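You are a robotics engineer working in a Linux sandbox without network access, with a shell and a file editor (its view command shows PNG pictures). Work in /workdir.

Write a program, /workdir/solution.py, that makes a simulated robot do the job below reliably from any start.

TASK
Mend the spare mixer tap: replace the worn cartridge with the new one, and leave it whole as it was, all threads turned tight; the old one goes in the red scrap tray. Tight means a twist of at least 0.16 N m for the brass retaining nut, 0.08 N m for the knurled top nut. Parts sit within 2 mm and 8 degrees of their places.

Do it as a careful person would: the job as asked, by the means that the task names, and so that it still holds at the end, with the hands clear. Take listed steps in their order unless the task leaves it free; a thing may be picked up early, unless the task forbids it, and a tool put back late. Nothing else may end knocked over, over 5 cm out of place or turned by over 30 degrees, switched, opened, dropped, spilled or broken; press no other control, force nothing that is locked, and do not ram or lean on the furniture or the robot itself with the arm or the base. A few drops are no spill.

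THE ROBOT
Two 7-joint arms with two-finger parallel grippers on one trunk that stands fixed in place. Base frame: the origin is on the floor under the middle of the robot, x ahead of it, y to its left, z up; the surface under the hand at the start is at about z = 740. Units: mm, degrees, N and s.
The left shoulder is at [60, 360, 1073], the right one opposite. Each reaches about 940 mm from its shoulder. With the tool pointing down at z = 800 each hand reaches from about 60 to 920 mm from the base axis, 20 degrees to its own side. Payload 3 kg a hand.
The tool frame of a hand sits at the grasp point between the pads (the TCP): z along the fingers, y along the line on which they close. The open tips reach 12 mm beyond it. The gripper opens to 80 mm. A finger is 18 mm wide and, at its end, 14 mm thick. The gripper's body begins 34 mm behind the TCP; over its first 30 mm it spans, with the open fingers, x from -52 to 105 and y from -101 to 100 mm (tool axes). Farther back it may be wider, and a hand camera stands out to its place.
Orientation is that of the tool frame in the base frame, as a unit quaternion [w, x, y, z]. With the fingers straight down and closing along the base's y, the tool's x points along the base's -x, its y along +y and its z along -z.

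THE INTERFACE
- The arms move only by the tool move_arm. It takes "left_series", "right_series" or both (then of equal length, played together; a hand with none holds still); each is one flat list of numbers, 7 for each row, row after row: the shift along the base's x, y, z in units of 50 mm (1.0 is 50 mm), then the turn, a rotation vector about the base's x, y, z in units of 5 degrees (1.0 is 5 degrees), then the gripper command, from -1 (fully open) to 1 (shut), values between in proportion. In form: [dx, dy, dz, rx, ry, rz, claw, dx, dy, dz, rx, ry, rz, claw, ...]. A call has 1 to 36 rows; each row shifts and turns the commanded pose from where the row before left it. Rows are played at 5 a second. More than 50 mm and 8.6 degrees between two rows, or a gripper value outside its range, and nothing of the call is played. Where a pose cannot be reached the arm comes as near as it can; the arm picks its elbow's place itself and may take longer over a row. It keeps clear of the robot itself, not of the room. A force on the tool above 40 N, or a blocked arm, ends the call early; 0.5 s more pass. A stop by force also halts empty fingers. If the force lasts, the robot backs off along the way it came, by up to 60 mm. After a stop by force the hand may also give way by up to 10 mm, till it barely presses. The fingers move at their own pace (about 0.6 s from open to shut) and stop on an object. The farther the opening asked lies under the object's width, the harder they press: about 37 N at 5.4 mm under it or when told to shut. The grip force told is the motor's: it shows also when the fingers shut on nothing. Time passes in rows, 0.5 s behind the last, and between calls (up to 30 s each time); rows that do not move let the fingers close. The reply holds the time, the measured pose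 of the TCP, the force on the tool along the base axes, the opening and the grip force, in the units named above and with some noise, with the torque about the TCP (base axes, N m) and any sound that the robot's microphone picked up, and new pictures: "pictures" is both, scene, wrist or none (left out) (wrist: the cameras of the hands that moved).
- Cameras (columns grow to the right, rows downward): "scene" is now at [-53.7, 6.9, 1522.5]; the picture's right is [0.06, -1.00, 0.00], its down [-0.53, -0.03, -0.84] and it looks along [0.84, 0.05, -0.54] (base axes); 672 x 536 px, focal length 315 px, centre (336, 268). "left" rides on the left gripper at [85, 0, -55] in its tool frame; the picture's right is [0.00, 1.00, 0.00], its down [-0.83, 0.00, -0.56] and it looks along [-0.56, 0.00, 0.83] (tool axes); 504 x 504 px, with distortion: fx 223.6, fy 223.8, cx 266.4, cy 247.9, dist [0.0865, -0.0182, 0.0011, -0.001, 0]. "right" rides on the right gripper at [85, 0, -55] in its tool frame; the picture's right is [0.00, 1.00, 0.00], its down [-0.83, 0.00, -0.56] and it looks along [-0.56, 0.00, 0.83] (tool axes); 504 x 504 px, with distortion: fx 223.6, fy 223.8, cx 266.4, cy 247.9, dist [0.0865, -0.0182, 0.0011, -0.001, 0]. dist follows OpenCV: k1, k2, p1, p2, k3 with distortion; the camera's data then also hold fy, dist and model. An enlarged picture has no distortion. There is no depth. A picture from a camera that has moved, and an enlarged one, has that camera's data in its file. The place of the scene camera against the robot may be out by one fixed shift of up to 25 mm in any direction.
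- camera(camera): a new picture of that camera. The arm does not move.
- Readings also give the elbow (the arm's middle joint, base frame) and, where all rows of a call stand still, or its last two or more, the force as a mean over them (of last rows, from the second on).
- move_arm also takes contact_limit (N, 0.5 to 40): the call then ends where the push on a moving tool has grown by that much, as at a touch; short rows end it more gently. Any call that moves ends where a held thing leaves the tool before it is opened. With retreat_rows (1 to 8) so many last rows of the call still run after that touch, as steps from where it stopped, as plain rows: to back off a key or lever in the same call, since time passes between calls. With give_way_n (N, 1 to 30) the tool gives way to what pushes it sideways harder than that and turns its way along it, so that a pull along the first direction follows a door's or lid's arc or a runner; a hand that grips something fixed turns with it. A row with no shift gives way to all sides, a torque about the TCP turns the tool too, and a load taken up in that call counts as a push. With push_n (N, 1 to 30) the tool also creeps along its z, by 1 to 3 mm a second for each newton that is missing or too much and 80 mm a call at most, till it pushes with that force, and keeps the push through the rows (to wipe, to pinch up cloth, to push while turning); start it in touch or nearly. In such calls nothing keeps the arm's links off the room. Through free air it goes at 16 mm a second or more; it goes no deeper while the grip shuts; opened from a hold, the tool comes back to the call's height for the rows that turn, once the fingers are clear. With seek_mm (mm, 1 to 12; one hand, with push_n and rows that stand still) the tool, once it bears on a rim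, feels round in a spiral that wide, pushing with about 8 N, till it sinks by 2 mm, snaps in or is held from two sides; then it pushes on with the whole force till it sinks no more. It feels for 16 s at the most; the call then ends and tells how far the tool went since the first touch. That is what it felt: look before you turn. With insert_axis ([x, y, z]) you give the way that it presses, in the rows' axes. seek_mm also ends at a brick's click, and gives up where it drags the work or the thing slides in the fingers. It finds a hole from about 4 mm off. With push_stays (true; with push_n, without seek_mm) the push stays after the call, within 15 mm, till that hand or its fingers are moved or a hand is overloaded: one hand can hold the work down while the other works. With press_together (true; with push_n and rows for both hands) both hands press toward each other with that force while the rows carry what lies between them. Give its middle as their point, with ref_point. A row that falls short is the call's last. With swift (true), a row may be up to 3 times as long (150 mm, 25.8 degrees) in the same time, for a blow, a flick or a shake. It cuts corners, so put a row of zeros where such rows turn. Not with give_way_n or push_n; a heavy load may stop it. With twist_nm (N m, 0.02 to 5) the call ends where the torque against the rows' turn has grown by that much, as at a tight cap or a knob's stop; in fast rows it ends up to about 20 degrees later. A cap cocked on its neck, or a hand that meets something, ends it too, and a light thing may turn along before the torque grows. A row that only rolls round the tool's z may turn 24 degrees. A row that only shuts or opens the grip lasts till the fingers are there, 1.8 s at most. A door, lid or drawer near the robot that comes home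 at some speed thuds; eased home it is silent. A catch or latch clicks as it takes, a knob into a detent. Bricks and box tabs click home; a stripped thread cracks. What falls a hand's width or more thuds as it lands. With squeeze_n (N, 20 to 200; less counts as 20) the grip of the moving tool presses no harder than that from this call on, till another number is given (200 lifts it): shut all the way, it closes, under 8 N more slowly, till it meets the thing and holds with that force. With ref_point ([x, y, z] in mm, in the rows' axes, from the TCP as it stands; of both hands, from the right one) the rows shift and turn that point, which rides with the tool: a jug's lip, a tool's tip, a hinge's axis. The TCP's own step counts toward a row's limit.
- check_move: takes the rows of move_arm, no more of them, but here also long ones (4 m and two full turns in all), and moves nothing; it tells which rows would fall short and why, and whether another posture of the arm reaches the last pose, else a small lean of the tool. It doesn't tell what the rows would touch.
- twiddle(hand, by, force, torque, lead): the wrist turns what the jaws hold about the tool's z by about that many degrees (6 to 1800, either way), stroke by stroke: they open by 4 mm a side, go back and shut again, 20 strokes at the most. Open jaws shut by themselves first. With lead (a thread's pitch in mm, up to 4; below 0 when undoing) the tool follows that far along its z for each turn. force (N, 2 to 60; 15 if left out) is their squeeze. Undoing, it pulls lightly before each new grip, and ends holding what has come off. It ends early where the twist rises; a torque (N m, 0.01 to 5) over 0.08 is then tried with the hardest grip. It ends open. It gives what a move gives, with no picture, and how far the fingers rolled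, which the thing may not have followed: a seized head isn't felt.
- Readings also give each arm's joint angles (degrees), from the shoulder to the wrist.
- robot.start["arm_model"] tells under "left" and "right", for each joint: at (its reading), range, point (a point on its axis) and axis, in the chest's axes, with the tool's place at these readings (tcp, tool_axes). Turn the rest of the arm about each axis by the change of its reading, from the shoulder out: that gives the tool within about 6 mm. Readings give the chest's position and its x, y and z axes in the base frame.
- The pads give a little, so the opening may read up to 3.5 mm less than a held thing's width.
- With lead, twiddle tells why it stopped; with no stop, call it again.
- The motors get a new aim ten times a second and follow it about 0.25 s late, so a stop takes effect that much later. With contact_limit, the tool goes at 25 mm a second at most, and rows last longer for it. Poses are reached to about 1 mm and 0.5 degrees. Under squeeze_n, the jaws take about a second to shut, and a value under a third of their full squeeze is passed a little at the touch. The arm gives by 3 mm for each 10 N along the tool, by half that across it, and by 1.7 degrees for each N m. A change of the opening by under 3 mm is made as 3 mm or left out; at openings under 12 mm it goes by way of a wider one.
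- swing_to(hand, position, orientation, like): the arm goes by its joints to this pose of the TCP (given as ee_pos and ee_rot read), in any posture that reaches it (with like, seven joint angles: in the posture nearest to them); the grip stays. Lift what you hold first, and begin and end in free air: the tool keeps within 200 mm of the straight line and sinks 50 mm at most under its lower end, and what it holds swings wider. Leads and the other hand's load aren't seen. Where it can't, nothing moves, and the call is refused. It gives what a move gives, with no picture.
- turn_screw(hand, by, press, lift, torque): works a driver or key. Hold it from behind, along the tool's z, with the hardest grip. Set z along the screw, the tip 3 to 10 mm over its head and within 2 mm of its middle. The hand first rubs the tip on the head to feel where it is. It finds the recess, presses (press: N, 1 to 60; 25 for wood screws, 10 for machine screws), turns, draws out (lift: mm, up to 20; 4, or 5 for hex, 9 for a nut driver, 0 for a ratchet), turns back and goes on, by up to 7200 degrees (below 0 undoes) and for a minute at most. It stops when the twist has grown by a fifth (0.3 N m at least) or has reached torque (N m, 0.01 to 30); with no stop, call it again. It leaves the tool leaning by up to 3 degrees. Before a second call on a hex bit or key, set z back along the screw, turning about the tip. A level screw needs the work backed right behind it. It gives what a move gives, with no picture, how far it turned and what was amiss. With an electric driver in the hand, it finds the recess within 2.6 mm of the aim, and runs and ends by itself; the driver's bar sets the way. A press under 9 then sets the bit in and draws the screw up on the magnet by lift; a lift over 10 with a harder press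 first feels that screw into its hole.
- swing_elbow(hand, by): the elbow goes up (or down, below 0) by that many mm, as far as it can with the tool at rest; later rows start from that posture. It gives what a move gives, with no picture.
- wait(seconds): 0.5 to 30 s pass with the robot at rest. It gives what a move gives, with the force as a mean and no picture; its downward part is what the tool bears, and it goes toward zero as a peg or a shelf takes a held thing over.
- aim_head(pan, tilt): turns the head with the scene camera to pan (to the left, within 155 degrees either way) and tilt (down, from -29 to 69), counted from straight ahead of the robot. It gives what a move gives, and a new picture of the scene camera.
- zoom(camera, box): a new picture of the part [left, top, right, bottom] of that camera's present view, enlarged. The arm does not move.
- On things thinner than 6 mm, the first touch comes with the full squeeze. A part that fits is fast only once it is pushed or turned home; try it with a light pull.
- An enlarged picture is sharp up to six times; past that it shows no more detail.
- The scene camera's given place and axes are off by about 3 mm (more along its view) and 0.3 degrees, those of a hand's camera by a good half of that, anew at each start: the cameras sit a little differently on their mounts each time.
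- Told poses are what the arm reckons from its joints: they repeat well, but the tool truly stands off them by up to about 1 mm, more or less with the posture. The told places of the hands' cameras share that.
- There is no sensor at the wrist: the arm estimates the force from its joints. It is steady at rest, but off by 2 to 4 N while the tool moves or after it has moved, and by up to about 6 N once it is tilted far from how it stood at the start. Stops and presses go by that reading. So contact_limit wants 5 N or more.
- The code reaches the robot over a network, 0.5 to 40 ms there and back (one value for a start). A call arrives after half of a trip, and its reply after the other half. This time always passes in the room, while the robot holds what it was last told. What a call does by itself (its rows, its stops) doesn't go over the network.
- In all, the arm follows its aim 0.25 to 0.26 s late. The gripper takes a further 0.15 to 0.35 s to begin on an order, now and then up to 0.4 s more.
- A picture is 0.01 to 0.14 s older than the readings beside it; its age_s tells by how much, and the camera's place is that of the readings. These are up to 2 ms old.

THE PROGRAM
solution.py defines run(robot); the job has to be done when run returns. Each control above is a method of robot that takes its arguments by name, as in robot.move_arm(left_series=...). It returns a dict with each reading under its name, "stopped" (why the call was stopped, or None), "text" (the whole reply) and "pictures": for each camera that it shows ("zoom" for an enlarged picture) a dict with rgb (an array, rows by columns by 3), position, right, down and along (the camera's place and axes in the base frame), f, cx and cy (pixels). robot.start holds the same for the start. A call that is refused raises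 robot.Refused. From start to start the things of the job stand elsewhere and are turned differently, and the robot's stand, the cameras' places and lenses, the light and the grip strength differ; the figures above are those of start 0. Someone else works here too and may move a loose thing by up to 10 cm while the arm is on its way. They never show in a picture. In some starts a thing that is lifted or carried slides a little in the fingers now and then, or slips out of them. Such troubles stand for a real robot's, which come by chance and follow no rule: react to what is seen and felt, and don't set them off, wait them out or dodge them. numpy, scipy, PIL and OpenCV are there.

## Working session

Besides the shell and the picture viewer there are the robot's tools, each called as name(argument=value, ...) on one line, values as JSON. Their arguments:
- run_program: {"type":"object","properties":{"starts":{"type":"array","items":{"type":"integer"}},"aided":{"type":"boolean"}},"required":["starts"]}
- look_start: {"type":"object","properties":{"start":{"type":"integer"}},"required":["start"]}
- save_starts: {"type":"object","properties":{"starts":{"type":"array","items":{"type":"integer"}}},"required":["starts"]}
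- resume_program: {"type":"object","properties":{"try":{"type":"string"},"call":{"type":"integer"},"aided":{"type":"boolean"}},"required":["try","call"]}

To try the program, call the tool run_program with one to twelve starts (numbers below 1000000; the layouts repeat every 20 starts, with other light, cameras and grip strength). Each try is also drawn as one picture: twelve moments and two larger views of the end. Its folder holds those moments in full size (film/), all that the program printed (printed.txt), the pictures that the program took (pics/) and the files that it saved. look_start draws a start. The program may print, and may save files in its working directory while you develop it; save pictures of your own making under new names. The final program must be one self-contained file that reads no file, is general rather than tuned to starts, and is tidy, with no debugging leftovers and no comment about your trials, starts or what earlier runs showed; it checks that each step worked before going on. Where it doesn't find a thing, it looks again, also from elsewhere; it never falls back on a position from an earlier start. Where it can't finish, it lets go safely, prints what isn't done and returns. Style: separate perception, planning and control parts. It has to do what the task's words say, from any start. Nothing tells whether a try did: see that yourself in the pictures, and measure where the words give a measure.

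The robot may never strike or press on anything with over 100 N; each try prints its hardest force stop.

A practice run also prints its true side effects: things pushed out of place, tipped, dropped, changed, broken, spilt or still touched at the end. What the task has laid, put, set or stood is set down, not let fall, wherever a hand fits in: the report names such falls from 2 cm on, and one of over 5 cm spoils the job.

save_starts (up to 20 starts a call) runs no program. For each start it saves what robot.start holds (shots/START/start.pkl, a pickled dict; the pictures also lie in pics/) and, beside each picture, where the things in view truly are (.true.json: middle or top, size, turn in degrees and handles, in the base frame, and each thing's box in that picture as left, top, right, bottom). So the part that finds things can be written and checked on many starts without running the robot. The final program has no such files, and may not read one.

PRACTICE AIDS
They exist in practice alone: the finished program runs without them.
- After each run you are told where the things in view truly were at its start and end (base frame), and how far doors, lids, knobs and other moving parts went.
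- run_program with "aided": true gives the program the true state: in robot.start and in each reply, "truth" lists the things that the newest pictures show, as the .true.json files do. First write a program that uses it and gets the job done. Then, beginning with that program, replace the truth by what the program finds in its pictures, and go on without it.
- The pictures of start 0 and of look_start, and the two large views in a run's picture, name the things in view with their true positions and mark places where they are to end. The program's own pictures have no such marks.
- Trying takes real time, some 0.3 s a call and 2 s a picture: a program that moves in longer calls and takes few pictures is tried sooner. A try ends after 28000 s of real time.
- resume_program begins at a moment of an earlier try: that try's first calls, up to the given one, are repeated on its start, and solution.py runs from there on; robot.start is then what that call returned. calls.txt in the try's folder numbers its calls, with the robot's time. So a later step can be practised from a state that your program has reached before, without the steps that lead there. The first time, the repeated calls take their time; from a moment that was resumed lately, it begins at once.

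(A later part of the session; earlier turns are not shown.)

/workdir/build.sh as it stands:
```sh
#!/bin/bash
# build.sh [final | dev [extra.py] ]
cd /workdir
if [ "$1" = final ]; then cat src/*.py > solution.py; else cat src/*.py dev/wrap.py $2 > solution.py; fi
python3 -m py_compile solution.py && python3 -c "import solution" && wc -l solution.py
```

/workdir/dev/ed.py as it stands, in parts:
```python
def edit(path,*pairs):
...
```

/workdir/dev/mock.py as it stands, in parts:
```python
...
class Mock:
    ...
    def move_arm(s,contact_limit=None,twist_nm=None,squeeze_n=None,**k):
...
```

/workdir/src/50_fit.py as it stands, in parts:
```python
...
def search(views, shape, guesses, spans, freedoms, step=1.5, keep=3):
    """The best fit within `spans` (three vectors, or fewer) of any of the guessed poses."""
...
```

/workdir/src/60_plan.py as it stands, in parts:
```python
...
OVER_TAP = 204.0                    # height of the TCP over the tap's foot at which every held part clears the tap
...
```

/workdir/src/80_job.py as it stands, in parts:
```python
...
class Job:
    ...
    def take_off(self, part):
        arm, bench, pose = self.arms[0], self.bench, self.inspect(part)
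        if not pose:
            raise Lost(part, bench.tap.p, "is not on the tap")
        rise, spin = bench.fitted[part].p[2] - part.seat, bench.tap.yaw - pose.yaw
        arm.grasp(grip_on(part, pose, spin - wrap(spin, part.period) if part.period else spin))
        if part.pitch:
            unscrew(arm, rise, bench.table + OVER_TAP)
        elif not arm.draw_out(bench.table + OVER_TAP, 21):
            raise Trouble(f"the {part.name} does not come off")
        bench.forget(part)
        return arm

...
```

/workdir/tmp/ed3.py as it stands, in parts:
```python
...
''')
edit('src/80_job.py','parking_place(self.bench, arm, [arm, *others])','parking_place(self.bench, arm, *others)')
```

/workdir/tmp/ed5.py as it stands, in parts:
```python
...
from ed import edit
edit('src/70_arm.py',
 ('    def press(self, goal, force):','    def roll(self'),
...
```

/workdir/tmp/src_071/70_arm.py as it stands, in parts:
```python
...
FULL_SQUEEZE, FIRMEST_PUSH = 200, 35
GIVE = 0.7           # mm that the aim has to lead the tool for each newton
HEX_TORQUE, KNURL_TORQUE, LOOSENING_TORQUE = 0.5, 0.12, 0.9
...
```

```bash
cd /workdir; grep -n "does not come off" -B4 -A28 runs/072_start426/log.txt | grep -v '    #' | cut -c1-330; grep -v '^  [0-9]\|^    #' runs/072_start428/log.txt | sed -n 1,200p | grep -n "slipped" -B3 -A16
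```

```text
146-  124 wait l n0  t 222.9 [752.3  75.6 924.9] yaw -0.1 tilt 0.0 q7 22.4 F [-1.0, -0.2, -0.1] Tz 0.07 w 44.4 g 0.1 
147-  125 move l n12 {'contact_limit': 10} t 225.8 [752.1  75.2 878.2] yaw -0.1 tilt 0.0 q7 22.4 F [0.0, 0.5, 1.8] Tz 0.2 w 44.4 g 0.1 
148-  126 move l n1 {'squeeze_n': 200} t 226.9 [752.2  75.2 878. ] yaw -0.1 tilt 0.0 q7 22.4 F [0.0, 0.6, 1.9] Tz 0.21 w 24.8 g 39.9 
149-  127 move l n23 {'contact_limit': 21} t 230.5 [752.6  75.4 900.4] yaw -0.1 tilt 0.2 q7 22.3 F [-4.3, 1.9, -5.0] Tz -0.08 w 24.8 g 40.4 ['stopped in row 15 (left hand): the force on the tool changed by as much as was asked; the commanded pose now l']
150:! take_off worn cartridge the worn cartridge does not come off
151-> free_hands 
152-  128 move r n1  t 231.4 [ 420.2 -419.6 1089.4] yaw -0.0 tilt 0.3 q7 -6.3 F [1.2, -0.6, -1.2] Tz -0.05 w 80.1 g 0.0 
153-  129 move l n15 {'contact_limit': 10} t 233.7 [752.4  75.5 910. ] yaw -0.1 tilt 0.2 q7 22.5 F [-0.6, 0.0, -0.1] Tz 0.04 w 24.8 g 39.7 ['stopped in row 9 (left hand): the force on the tool changed by as much as was asked; the commanded pose now li']
154-  130 move l n6  t 236.0 [752.4  75.5 909.8] yaw -0.1 tilt 0.2 q7 22.5 F [-0.4, 0.0, -0.2] Tz 0.2 w 27.9 g 0.1 
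155-  131 move l n3  t 237.5 [752.2  75.6 919.6] yaw -0.1 tilt 0.2 q7 22.5 F [0.3, -0.2, 0.6] Tz 0.02 w 43.9 g 0.0 
156-> scrap worn cartridge
157-> take_off worn cartridge
158-  132 move l n2  t 238.8 [752.1  75.9 934.3] yaw -0.1 tilt 0.3 q7 22.4 F [-1.2, 0.0, 0.4] Tz 0.27 w 65.8 g 0.1 
159-  133 wait l n0  t 239.8 [752.1  75.8 935. ] yaw -0.1 tilt 0.3 q7 22.3 F [-0.4, 0.0, 0.9] Tz 0.3 w 65.8 g 0.2 
165-   = seat worn cartridge [  0.06   0.26 107.95] yaw 0.1 tilt 0.0 tap [752.17  75.58 736.36] yaw -0.3 tilt 0.0
166-  136 move l n2  t 241.8 [752.   74.8 946.1] yaw -0.6 tilt 0.2 q7 22.0 F [-0.7, 1.5, -0.4] Tz -0.05 w 44.9 g 0.1 
167-  137 wait l n0  t 242.8 [752.1  75.1 946.4] yaw -0.6 tilt 0.2 q7 22.0 F [-0.7, 1.5, 0.0] Tz -0.05 w 44.9 g 0.1 
168-  138 move l n12 {'contact_limit': 10} t 245.7 [752.2  75.  898.8] yaw -0.1 tilt 0.2 q7 22.5 F [-0.6, 0.6, 1.4] Tz 0.09 w 44.9 g 0.0 
169-  139 move l n1 {'squeeze_n': 200} t 247.7 [752.1  75.  899.3] yaw -0.1 tilt 0.2 q7 22.5 F [-1.1, 0.0, 1.3] Tz 0.07 w 24.8 g 40.1 
170-  140 move l n18 {'contact_limit': 21} t 251.8 [752.3  75.5 940.8] yaw -0.1 tilt 0.2 q7 22.5 F [-0.5, 0.2, -1.9] Tz 0.03 w 24.8 g 39.2 
171-> find_tray left
172-  141 move l n9  t 254.2 [ 658.  -155.3  942.1] yaw -0.1 tilt 0.3 q7 41.6 F [-2.3, -0.5, 0.3] Tz -0.09 w 0.0 g 31.2 ['heard: thud', 'stopped in row 9 (left hand): the held thing left the tool; the commanded pose is now the measured one']
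173-! find_tray left the worn cartridge slipped out of the fingers
174-> free_hands 
175-  142 move l n1  t 255.3 [ 657.7 -155.3  942.1] yaw -0.1 tilt 0.3 q7 41.6 F [-1.9, 0.0, 0.1] Tz -0.07 w 16.0 g 0.0 
176-  143 move r n2  t 256.2 [ 420.2 -419.6 1089.4] yaw -0.0 tilt 0.3 q7 -6.3 F [1.1, -1.3, -1.3] Tz -0.16 w 80.1 g 0.1 
177-> hunt worn cartridge
178-  144 move l n11  t 260.3 [ 630.9  276.  1117.4] yaw -0.2 tilt 10.1 q7 6.9 F [-0.3, 0.3, 0.3] Tz 0.02 w 65.5 g 0.0 
9-> take_off lever
10-   = seat lever [  0.6    0.18 148.03] yaw 0.4 tilt 4.6 tap [698.39  70.7  732.93] yaw -2.6 tilt 0.0
11-> set_down left 
12:! set_down left  the lever slipped out of the fingers
13-> free_hands 
14-> hunt lever
15-   = examined [587.04  24.37 747.93] 0.62 [630.96   6.35 767.52] yaw -19.6 tilt 34.1 34
16-> remove lever
17-> pick_up lever 
18-   = grip right [630.38   2.47 776.67] yaw -49.6 tilt 57.4 spin, lean [-35. -85.] open 61.5
19-   = grip right [619.39   8.27 779.76] yaw -172.8 tilt 57.4 spin, lean [-150.  -25.] open 61.5
20-! pick_up lever  the fingers met something on the way to the lever
21-> free_hands 
22-> remove lever
23-> remove dome cover
24-> take_off dome cover
25-   = seat dome cover [  0.25  -0.01 128.22] yaw 0.2 tilt 0.0 tap [698.58  70.68 732.79] yaw -2.6 tilt 0.0
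26-> set_down left 
27-   = held dome cover [ 0.41  0.06 13.34] [ 0.11 -0.26  0.17]
28-> remove brass nut
--
63-   = grip left [619.39   8.27 779.76] yaw -172.8 tilt 57.4 spin, lean [-150.  -25.] open 51.5
64-   = grip left [617.99   9.09 778.22] yaw -177.5 tilt 62.4 spin, lean [-155.  -30.] open 51.5
65-> set_down left 
66:! set_down left  the lever slipped out of the fingers
67-> free_hands 
68-> hunt lever
69-   = examined [493.22 -21.62 747.64] 0.62 [495.69 -33.29 747.99] yaw 59.7 tilt 5.5 175
70-> install lever
71-> pick_up lever 
72-   = grip right [495.63 -33.06 745.5 ] yaw 94.6 tilt 5.5 spin, lean [ -35. -180.] open 61.5
73-   = grip right [494.73 -34.   747.26] yaw 93.7 tilt 4.9 spin, lean [ -35. -180.] open 61.5
74-> hand_over right
75-   = held lever [-0.25  0.01 -0.47] [  84.83 -155.17   -2.85]
76-> set_down right 
77-   = held lever [ 0.13 -0.   -0.84] [ -53.17 -167.74    1.67]
78-> hunt lever
79-   = examined [495.84 -52.09 747.64] 0.66 [494.44 -53.05 748.1 ] yaw -35.1 tilt 4.4 176
80-> pick_up lever 
81-   = grip right [494.43 -53.02 748.59] yaw -0.0 tilt 4.4 spin, lean [ -35. -180.] open 61.5
82-   = grip right [494.43 -54.42 746.41] yaw -1.1 tilt 4.5 spin, lean [ -35. -180.] open 61.5
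```

```bash
cd /workdir; ./build.sh final; awk 'length>130' solution.py | wc -l; grep -n -i "trial\|earlier run\|debug\|open(\|pickle\|truth\|TODO" solution.py; python3 - <<'E'
import ast,re
s=open('/workdir/solution.py').read(); t=ast.parse(s)
names=[n.name for n in ast.walk(t) if isinstance(n,(ast.FunctionDef,ast.ClassDef))]+[x.id for n in t.body if isinstance(n,ast.Assign) for tg in n.targets for x in ast.walk(tg) if isinstance(x,ast.Name)]
print([n for n in names if len(re.findall(r'\b'+n+r'\b',s))<2])
E
cp solution.py tmp/final_073.py
```

```text
1934 solution.py
0
['__call__', '__matmul__', 'TURN_X', 'TURN_Y']
```

run_program(starts=[432,433,434,435,436,437,438,439,440,441,442,443])

```text
start 432: the program ran to its end; ended at 577 s after 348 calls; force stops 0; side effects: none; picture: runs/073_start432/film.png
truly, at the start (base frame, mm): spare mixer tap middle [682.0, 153.0, 802.0], turned -91.0 degrees; new cartridge middle [692.0, 430.0, 784.0], turned -87.0 degrees; tap lever middle [661.0, 153.0, 896.0], turned -91.0 degrees; dome cover middle [694.0, 153.0, 876.0], turned -91.0 degrees; knurled top nut middle [694.0, 153.0, 906.0], turned -91.0 degrees; red scrap tray top [715.0, -147.0, 742.0], turned -91.0 degrees; spares tray middle [692.0, 430.0, 747.0], turned -87.0 degrees
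truly, at the end (base frame, mm): spare mixer tap middle [682.0, 154.0, 802.0], turned -91.0 degrees; new cartridge middle [694.0, 154.0, 866.0], turned -87.0 degrees; tap lever middle [661.0, 153.0, 896.0], turned -89.0 degrees; dome cover middle [694.0, 153.0, 876.0], turned -90.0 degrees; knurled top nut middle [694.0, 153.0, 906.0], turned -88.0 degrees; worn cartridge middle [694.0, -109.0, 784.0], turned -90.0 degrees; red scrap tray top [715.0, -147.0, 742.0], turned -91.0 degrees; spares tray middle [692.0, 430.0, 747.0], turned -87.0 degrees
The tap is mended, and the worn cartridge is in the scrap tray.

start 433: the program ran to its end; ended at 591 s after 344 calls; force stops 0; side effects: none; picture: runs/073_start433/film.png
truly, at the start (base frame, mm): spare mixer tap middle [771.0, 136.0, 808.0], turned -89.0 degrees; new cartridge middle [785.0, 394.0, 790.0], turned -91.0 degrees; tap lever middle [750.0, 136.0, 901.0], turned -89.0 degrees; dome cover middle [782.0, 136.0, 881.0], turned -89.0 degrees; knurled top nut middle [782.0, 136.0, 911.0], turned -89.0 degrees; red scrap tray top [810.0, -158.0, 748.0], turned -87.0 degrees; scrap tray middle [810.0, -158.0, 756.0], turned -87.0 degrees; spares tray middle [785.0, 394.0, 753.0], turned -91.0 degrees
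truly, at the end (base frame, mm): spare mixer tap middle [771.0, 136.0, 808.0], turned -89.0 degrees; new cartridge middle [782.0, 136.0, 871.0], turned -85.0 degrees; tap lever middle [750.0, 134.0, 901.0], turned -87.0 degrees; dome cover middle [782.0, 136.0, 881.0], turned -89.0 degrees; knurled top nut middle [782.0, 136.0, 911.0], turned -85.0 degrees; worn cartridge middle [810.0, -136.0, 788.0], turned -122.0 degrees; red scrap tray top [810.0, -158.0, 748.0], turned -87.0 degrees
The tap is mended, and the worn cartridge is in the scrap tray.

start 434: the program ran to its end; ended at 616 s after 368 calls; force stops 0; side effects: none; picture: runs/073_start434/film.png
truly, at the start (base frame, mm): spare mixer tap middle [720.0, -12.0, 797.0], turned -96.0 degrees; new cartridge middle [765.0, 277.0, 779.0], turned -106.0 degrees; tap lever middle [699.0, -9.0, 891.0], turned -96.0 degrees; dome cover middle [731.0, -13.0, 871.0], turned -96.0 degrees; knurled top nut middle [731.0, -13.0, 901.0], turned -96.0 degrees; red scrap tray top [700.0, -306.0, 737.0], turned -86.0 degrees; scrap tray middle [700.0, -306.0, 746.0], turned -86.0 degrees
truly, at the end (base frame, mm): spare mixer tap middle [720.0, -11.0, 797.0], turned -96.0 degrees; new cartridge middle [731.0, -13.0, 861.0], turned -93.0 degrees; tap lever middle [699.0, -10.0, 891.0], turned -96.0 degrees; dome cover middle [731.0, -13.0, 871.0], turned -97.0 degrees; knurled top nut middle [731.0, -13.0, 901.0], turned -96.0 degrees; worn cartridge middle [695.0, -286.0, 778.0], turned -135.0 degrees; red scrap tray top [700.0, -306.0, 737.0], turned -86.0 degrees
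Setback: the dome cover does not come off
The tap is mended, and the worn cartridge is in the scrap tray.

start 435: the program ran to its end; ended at 579 s after 351 calls; force stops 0; side effects: none; picture: runs/073_start435/film.png
truly, at the start (base frame, mm): spare mixer tap middle [784.0, 58.0, 813.0], turned -92.0 degrees; new cartridge middle [804.0, 321.0, 795.0], turned -91.0 degrees; tap lever middle [763.0, 59.0, 906.0], turned -92.0 degrees; dome cover middle [795.0, 58.0, 886.0], turned -92.0 degrees; knurled top nut middle [795.0, 58.0, 916.0], turned -92.0 degrees; red scrap tray top [769.0, -252.0, 753.0], turned -76.0 degrees; scrap tray middle [769.0, -252.0, 761.0], turned -76.0 degrees
truly, at the end (base frame, mm): spare mixer tap middle [784.0, 58.0, 813.0], turned -91.0 degrees; new cartridge middle [796.0, 58.0, 876.0], turned -88.0 degrees; tap lever middle [763.0, 59.0, 906.0], turned -92.0 degrees; dome cover middle [796.0, 58.0, 886.0], turned -91.0 degrees; knurled top nut middle [796.0, 58.0, 916.0], turned -94.0 degrees; worn cartridge middle [759.0, -235.0, 793.0], turned -128.0 degrees; red scrap tray top [769.0, -252.0, 753.0], turned -76.0 degrees
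The tap is mended, and the worn cartridge is in the scrap tray.

start 436: the program ran to its end; ended at 580 s after 351 calls; force stops 0; side effects: none; picture: runs/073_start436/film.png
truly, at the start (base frame, mm): spare mixer tap middle [735.0, 154.0, 802.0], turned -85.0 degrees; new cartridge middle [712.0, 403.0, 784.0], turned -85.0 degrees; tap lever middle [714.0, 152.0, 895.0], turned -85.0 degrees; dome cover middle [746.0, 155.0, 875.0], turned -85.0 degrees; knurled top nut middle [746.0, 155.0, 906.0], turned -85.0 degrees; red scrap tray top [815.0, -105.0, 742.0], turned -86.0 degrees; scrap tray middle [815.0, -105.0, 751.0], turned -86.0 degrees
truly, at the end (base frame, mm): spare mixer tap middle [735.0, 154.0, 802.0], turned -85.0 degrees; new cartridge middle [746.0, 156.0, 865.0], turned -81.0 degrees; tap lever middle [714.0, 152.0, 896.0], turned -84.0 degrees; dome cover middle [746.0, 155.0, 875.0], turned -84.0 degrees; knurled top nut middle [746.0, 155.0, 906.0], turned -84.0 degrees; worn cartridge middle [812.0, -79.0, 783.0], turned -121.0 degrees; red scrap tray top [815.0, -105.0, 742.0], turned -86.0 degrees
The tap is mended, and the worn cartridge is in the scrap tray.

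start 437: the program ran to its end; ended at 570 s after 352 calls; force stops 0; side effects: none; picture: runs/073_start437/film.png
truly, at the start (base frame, mm): spare mixer tap middle [672.0, 114.0, 803.0], turned -87.0 degrees; new cartridge middle [664.0, 396.0, 785.0], turned -86.0 degrees; tap lever middle [651.0, 113.0, 896.0], turned -87.0 degrees; dome cover middle [684.0, 114.0, 876.0], turned -87.0 degrees; knurled top nut middle [684.0, 114.0, 907.0], turned -87.0 degrees; red scrap tray top [682.0, -201.0, 743.0], turned -83.0 degrees; spares tray middle [664.0, 396.0, 748.0], turned -86.0 degrees; scrap tray middle [682.0, -201.0, 751.0], turned -83.0 degrees
truly, at the end (base frame, mm): spare mixer tap middle [673.0, 114.0, 803.0], turned -87.0 degrees; new cartridge middle [684.0, 115.0, 866.0], turned -84.0 degrees; tap lever middle [651.0, 112.0, 897.0], turned -86.0 degrees; dome cover middle [684.0, 114.0, 876.0], turned -87.0 degrees; knurled top nut middle [684.0, 114.0, 907.0], turned -87.0 degrees; worn cartridge middle [655.0, -167.0, 784.0], turned -131.0 degrees; red scrap tray top [682.0, -201.0, 743.0], turned -83.0 degrees; spares tray middle [664.0, 396.0, 748.0], turned -86.0 degrees
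The tap is mended, and the worn cartridge is in the scrap tray.

start 438: the program ran to its end; ended at 592 s after 348 calls; force stops 0; side effects: none; picture: runs/073_start438/film.png
truly, at the start (base frame, mm): spare mixer tap middle [750.0, 169.0, 801.0], turned -91.0 degrees; new cartridge middle [773.0, 438.0, 783.0], turned -93.0 degrees; tap lever middle [729.0, 169.0, 894.0], turned -91.0 degrees; dome cover middle [762.0, 168.0, 874.0], turned -91.0 degrees; knurled top nut middle [762.0, 168.0, 904.0], turned -91.0 degrees; red scrap tray top [775.0, -125.0, 741.0], turned -93.0 degrees
truly, at the end (base frame, mm): spare mixer tap middle [751.0, 168.0, 801.0], turned -91.0 degrees; new cartridge middle [762.0, 169.0, 864.0], turned -88.0 degrees; tap lever middle [730.0, 169.0, 894.0], turned -90.0 degrees; dome cover middle [762.0, 168.0, 874.0], turned -91.0 degrees; knurled top nut middle [762.0, 168.0, 904.0], turned -91.0 degrees; worn cartridge middle [751.0, -84.0, 781.0], turned -123.0 degrees; red scrap tray top [775.0, -125.0, 741.0], turned -93.0 degrees
The tap is mended, and the worn cartridge is in the scrap tray.

start 439: the program ran to its end; ended at 581 s after 349 calls; force stops 0; side effects: none; picture: runs/073_start439/film.png
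truly, at the start (base frame, mm): spare mixer tap middle [742.0, 155.0, 799.0], turned -83.0 degrees; new cartridge middle [715.0, 406.0, 781.0], turned -82.0 degrees; tap lever middle [721.0, 152.0, 893.0], turned -83.0 degrees; dome cover middle [753.0, 156.0, 873.0], turned -83.0 degrees; knurled top nut middle [753.0, 156.0, 903.0], turned -83.0 degrees; red scrap tray top [784.0, -148.0, 739.0], turned -86.0 degrees; scrap tray middle [784.0, -148.0, 748.0], turned -86.0 degrees
truly, at the end (base frame, mm): spare mixer tap middle [742.0, 155.0, 799.0], turned -83.0 degrees; new cartridge middle [754.0, 156.0, 863.0], turned -81.0 degrees; tap lever middle [722.0, 151.0, 893.0], turned -82.0 degrees; dome cover middle [753.0, 156.0, 873.0], turned -83.0 degrees; knurled top nut middle [753.0, 156.0, 903.0], turned -76.0 degrees; worn cartridge middle [774.0, -123.0, 780.0], turned -124.0 degrees; red scrap tray top [784.0, -148.0, 739.0], turned -86.0 degrees
The tap is mended, and the worn cartridge is in the scrap tray.

start 440: the program ran to its end; ended at 599 s after 356 calls; force stops 0; side effects: none; picture: runs/073_start440/film.png
truly, at the start (base frame, mm): spare mixer tap middle [813.0, 119.0, 794.0], turned -93.0 degrees; new cartridge middle [839.0, 378.0, 776.0], turned -93.0 degrees; tap lever middle [792.0, 120.0, 888.0], turned -93.0 degrees; dome cover middle [824.0, 118.0, 867.0], turned -93.0 degrees; knurled top nut middle [824.0, 118.0, 898.0], turned -93.0 degrees; red scrap tray top [823.0, -185.0, 734.0], turned -68.0 degrees
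truly, at the end (base frame, mm): spare mixer tap middle [813.0, 119.0, 794.0], turned -93.0 degrees; new cartridge middle [824.0, 119.0, 857.0], turned -90.0 degrees; tap lever middle [792.0, 120.0, 888.0], turned -93.0 degrees; dome cover middle [824.0, 118.0, 867.0], turned -94.0 degrees; knurled top nut middle [824.0, 118.0, 898.0], turned -89.0 degrees; worn cartridge middle [820.0, -175.0, 775.0], turned -123.0 degrees; red scrap tray top [823.0, -185.0, 734.0], turned -68.0 degrees
The tap is mended, and the worn cartridge is in the scrap tray.

start 441: the program ran to its end; ended at 581 s after 347 calls; force stops 0; side effects: none; picture: runs/073_start441/film.png
truly, at the start (base frame, mm): spare mixer tap middle [723.0, 177.0, 809.0], turned -83.0 degrees; new cartridge middle [703.0, 431.0, 791.0], turned -87.0 degrees; tap lever middle [702.0, 174.0, 902.0], turned -83.0 degrees; dome cover middle [734.0, 178.0, 882.0], turned -83.0 degrees; knurled top nut middle [734.0, 178.0, 912.0], turned -83.0 degrees; red scrap tray top [751.0, -114.0, 749.0], turned -81.0 degrees; scrap tray middle [751.0, -114.0, 757.0], turned -81.0 degrees
truly, at the end (base frame, mm): spare mixer tap middle [723.0, 177.0, 809.0], turned -83.0 degrees; new cartridge middle [734.0, 178.0, 872.0], turned -80.0 degrees; tap lever middle [702.0, 174.0, 902.0], turned -82.0 degrees; dome cover middle [734.0, 178.0, 882.0], turned -83.0 degrees; knurled top nut middle [734.0, 178.0, 912.0], turned -80.0 degrees; worn cartridge middle [722.0, -80.0, 790.0], turned -123.0 degrees; red scrap tray top [751.0, -114.0, 749.0], turned -81.0 degrees; spares tray middle [703.0, 431.0, 754.0], turned -87.0 degrees
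The tap is mended, and the worn cartridge is in the scrap tray.

start 442: the program ran to its end; ended at 621 s after 375 calls; force stops 0; side effects: none; picture: runs/073_start442/film.png
truly, at the start (base frame, mm): spare mixer tap middle [799.0, 135.0, 812.0], turned -92.0 degrees; new cartridge middle [824.0, 402.0, 794.0], turned -81.0 degrees; tap lever middle [778.0, 136.0, 905.0], turned -92.0 degrees; dome cover middle [810.0, 135.0, 885.0], turned -92.0 degrees; knurled top nut middle [810.0, 135.0, 915.0], turned -92.0 degrees; red scrap tray top [806.0, -174.0, 752.0], turned -99.0 degrees; scrap tray middle [806.0, -174.0, 760.0], turned -99.0 degrees; spares tray middle [824.0, 402.0, 757.0], turned -81.0 degrees
truly, at the end (base frame, mm): spare mixer tap middle [799.0, 135.0, 812.0], turned -92.0 degrees; new cartridge middle [810.0, 135.0, 875.0], turned -89.0 degrees; tap lever middle [778.0, 135.0, 905.0], turned -91.0 degrees; dome cover middle [810.0, 135.0, 885.0], turned -92.0 degrees; knurled top nut middle [810.0, 135.0, 915.0], turned -95.0 degrees; worn cartridge middle [812.0, -148.0, 792.0], turned -124.0 degrees; red scrap tray top [806.0, -174.0, 752.0], turned -99.0 degrees
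Setback: the brass nut is not where it was
The tap is mended, and the worn cartridge is in the scrap tray.

start 443: the program ran to its end; ended at 595 s after 351 calls; force stops 0; side effects: none; picture: runs/073_start443/film.png
truly, at the start (base frame, mm): spare mixer tap middle [734.0, 190.0, 795.0], turned -91.0 degrees; new cartridge middle [747.0, 453.0, 777.0], turned -90.0 degrees; tap lever middle [713.0, 190.0, 888.0], turned -91.0 degrees; dome cover middle [745.0, 190.0, 868.0], turned -91.0 degrees; knurled top nut middle [745.0, 190.0, 899.0], turned -91.0 degrees; red scrap tray top [750.0, -121.0, 735.0], turned -72.0 degrees; scrap tray middle [750.0, -121.0, 744.0], turned -72.0 degrees; spares tray middle [747.0, 453.0, 740.0], turned -90.0 degrees
truly, at the end (base frame, mm): spare mixer tap middle [734.0, 190.0, 795.0], turned -91.0 degrees; new cartridge middle [745.0, 190.0, 858.0], turned -88.0 degrees; tap lever middle [713.0, 190.0, 888.0], turned -90.0 degrees; dome cover middle [745.0, 190.0, 868.0], turned -78.0 degrees; knurled top nut middle [745.0, 190.0, 899.0], turned -87.0 degrees; worn cartridge middle [710.0, -91.0, 776.0], turned -91.0 degrees; red scrap tray top [750.0, -121.0, 735.0], turned -72.0 degrees
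The tap is mended, and the worn cartridge is in the scrap tray.
```

```bash
cd /workdir; sed -n 68,105p runs/073_start434/calls.txt | cut -c1-260
```

```text
68 119.3 s wait
69 119.3 s zoom
70 120.1 s check_move
71 121.9 s move_arm
72 123.9 s move_arm
73 125.7 s move_arm
74 127.2 s move_arm
75 129.8 s move_arm
76 130.8 s wait
77 130.8 s zoom
78 131.0 s zoom
79 132.3 s move_arm
80 133.4 s wait
81 135.3 s move_arm
82 137.0 s move_arm
83 139.5 s move_arm
84 141.2 s move_arm
85 142.7 s move_arm
86 144.4 s move_arm
87 146.0 s move_arm
88 147.0 s move_arm
89 148.0 s wait
90 148.0 s zoom
91 148.2 s zoom
92 149.3 s move_arm
93 150.4 s wait
94 152.3 s move_arm
95 154.0 s move_arm
96 159.1 s move_arm
97 162.0 s check_move
98 166.0 s move_arm
99 167.0 s wait
100 167.1 s zoom
101 167.2 s check_move
102 169.0 s move_arm
103 170.9 s move_arm
104 172.7 s move_arm
105 174.2 s move_arm
```

View /workdir/runs/073_start434/film.png

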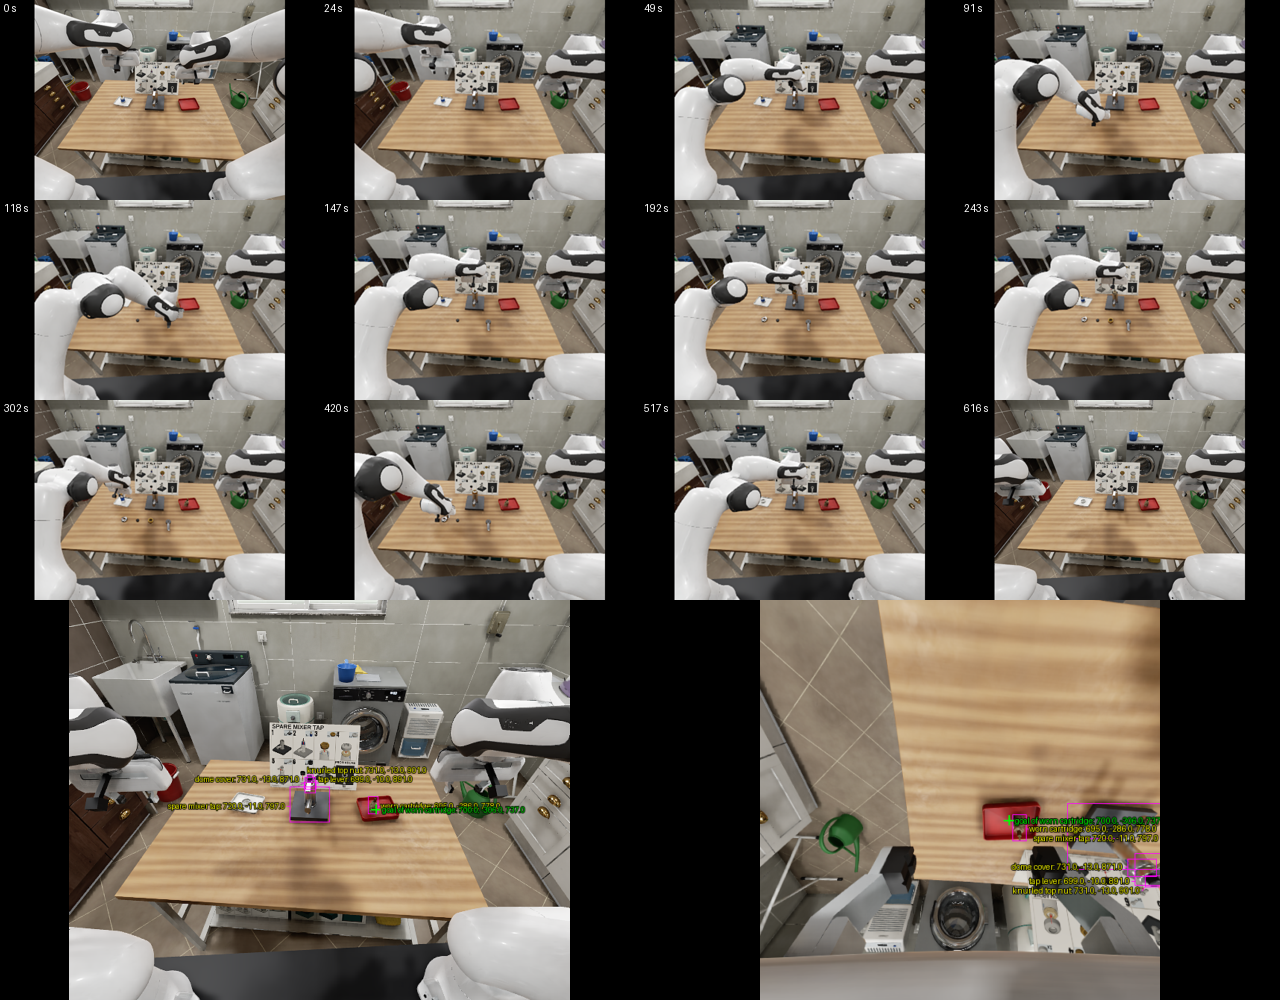

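```bash
cd /workdir; python3 - <<'E'
import re,glob
for f in sorted(glob.glob('runs/*/log.txt')):
    v=[]
    for l in open(f,errors='ignore'):
        m=re.search(r'F \[\s*(-?[\d.]+),?\s+(-?[\d.]+),?\s+(-?[\d.]+)\s*\].* w (4[78]\.\d) g',l)
        if m and float(m[3])<-6: v.append(float(m[3]))
    if v: print(f.split('/')[1],min(v),end='; ')
E
cat > solution.py <<'E'
def run(robot):
    r=robot.start; print(r['left_ee_pos'],r['left_ft_force'],r['left_width'])
    for k in range(24):
        r=robot.move_arm(left_series=[0,0,(3 if k<2 else .6)/50,0,0,0,1]); print(r['left_ee_pos'],r['left_ft_force'],r['left_width'],r.get('heard'))
E
```

```text
031_start0 -10.9; 031_start2 -12.8; 032_start21 -11.0; 032_start23 -17.3; 032_start26 -13.5; 032_start27 -8.1; 032_start28 -8.5; 032_start4 -11.8; 032_start42 -9.7; 032_start5 -13.2; 032_start9 -13.1; 036_start41 -16.3; 036_start43 -14.2; 036_start44 -15.6; 036_start46 -12.3; 036_start47 -12.9; 036_start48 -11.6; 036_start49 -7.9; 036_start62 -14.0; 
```

resume_program(try="073_start434", call=82)

```text
start 434: the program ran to its end; ended at 155 s after 24 calls; force stops 0; side effects: bt dome is still touched; picture: runs/074_start434/film.png
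truly, at the start (base frame, mm): spare mixer tap middle [720.0, -12.0, 797.0], turned -96.0 degrees; new cartridge middle [765.0, 277.0, 779.0], turned -106.0 degrees; tap lever middle [699.0, -9.0, 891.0], turned -96.0 degrees; dome cover middle [731.0, -13.0, 871.0], turned -96.0 degrees; knurled top nut middle [731.0, -13.0, 901.0], turned -96.0 degrees; red scrap tray top [700.0, -306.0, 737.0], turned -86.0 degrees; scrap tray middle [700.0, -306.0, 746.0], turned -86.0 degrees
truly, at the end (base frame, mm): spare mixer tap middle [720.0, -12.0, 797.0], turned -96.0 degrees; new cartridge middle [765.0, 277.0, 779.0], turned -106.0 degrees; tap lever middle [487.0, -107.0, 745.0], turned -96.0 degrees; brass retaining nut middle [731.0, -13.0, 864.0], turned -96.0 degrees; dome cover middle [731.0, -13.0, 890.0], turned -96.0 degrees; knurled top nut middle [544.0, 128.0, 740.0], turned -94.0 degrees; worn cartridge middle [731.0, -13.0, 861.0], turned -96.0 degrees; red scrap tray top [700.0, -306.0, 737.0], turned -86.0 degrees; leaflet middle [953.0, -37.0, 866.0], turned -96.0 degrees; spares tray middle [765.0, 277.0, 742.0], turned -106.0 degrees; scrap tray middle [700.0, -306.0, 746.0], turned -86.0 degrees
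[731.5, -12.9, 874.3] [-0.4, -0.9, 2.2] 48.0
[731.5, -12.9, 874.3] [1.0, -1.8, -4.0] 48.0 None
[731.5, -12.9, 874.3] [2.6, -2.9, -10.1] 48.0 None
[731.5, -12.9, 874.2] [3.5, -3.4, -11.7] 48.0 None
[731.5, -12.9, 874.2] [3.7, -3.6, -11.6] 48.0 None
[731.4, -12.8, 874.2] [4.0, -3.7, -13.3] 48.0 None
[731.3, -12.8, 874.2] [4.1, -3.8, -13.1] 48.0 None
[730.9, -12.7, 874.5] [3.9, -4.3, -14.4] 48.0 None
[731.2, -12.7, 874.3] [3.1, -4.3, -14.8] 48.0 None
[730.8, -12.7, 874.5] [1.9, -3.9, -16.5] 48.0 None
[731.8, -12.6, 885.9] [0.4, -1.9, 1.5] 48.0 pop
[731.6, -12.7, 885.6] [1.1, -2.3, 1.3] 48.0 None
[731.7, -12.9, 886.5] [0.6, -2.6, 1.0] 48.0 None
[731.7, -12.9, 886.5] [0.6, -2.6, 1.0] 48.0 None
[731.6, -12.9, 887.4] [0.6, -2.5, 0.8] 48.0 None
[731.8, -13.1, 888.6] [0.7, -2.4, 0.3] 48.0 None
[731.7, -13.1, 888.6] [0.8, -2.4, 0.3] 48.0 None
[731.7, -12.9, 889.4] [0.3, -2.1, 0.1] 48.0 None
[731.7, -13.1, 890.2] [0.4, -2.2, 0.1] 48.0 None
[731.7, -13.1, 890.3] [0.3, -2.2, -0.1] 48.0 None
[731.5, -13.1, 891.5] [0.5, -2.1, 0.1] 48.0 None
[731.5, -13.1, 891.5] [0.5, -2.1, 0.1] 48.0 None
[731.6, -13.2, 892.4] [0.9, -2.1, -0.5] 48.0 None
[731.5, -13.0, 893.2] [0.9, -2.5, -0.6] 48.0 None
[731.5, -13.0, 893.2] [0.9, -2.6, -0.5] 48.0 None
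```

```bash
cd /workdir; python3 - <<'E'
import sys; sys.path.insert(0,'dev')
from ed import edit
edit('src/70_arm.py','''GIVE = 0.7 ''','''FIRMEST_PULL = 25    # any more would lift the whole tap
GIVE = 0.7 ''')
edit('src/80_job.py','bench.table + OVER_TAP, 21)','bench.table + OVER_TAP, FIRMEST_PULL)')
E
./build.sh dev
```

```text
2019 solution.py
```

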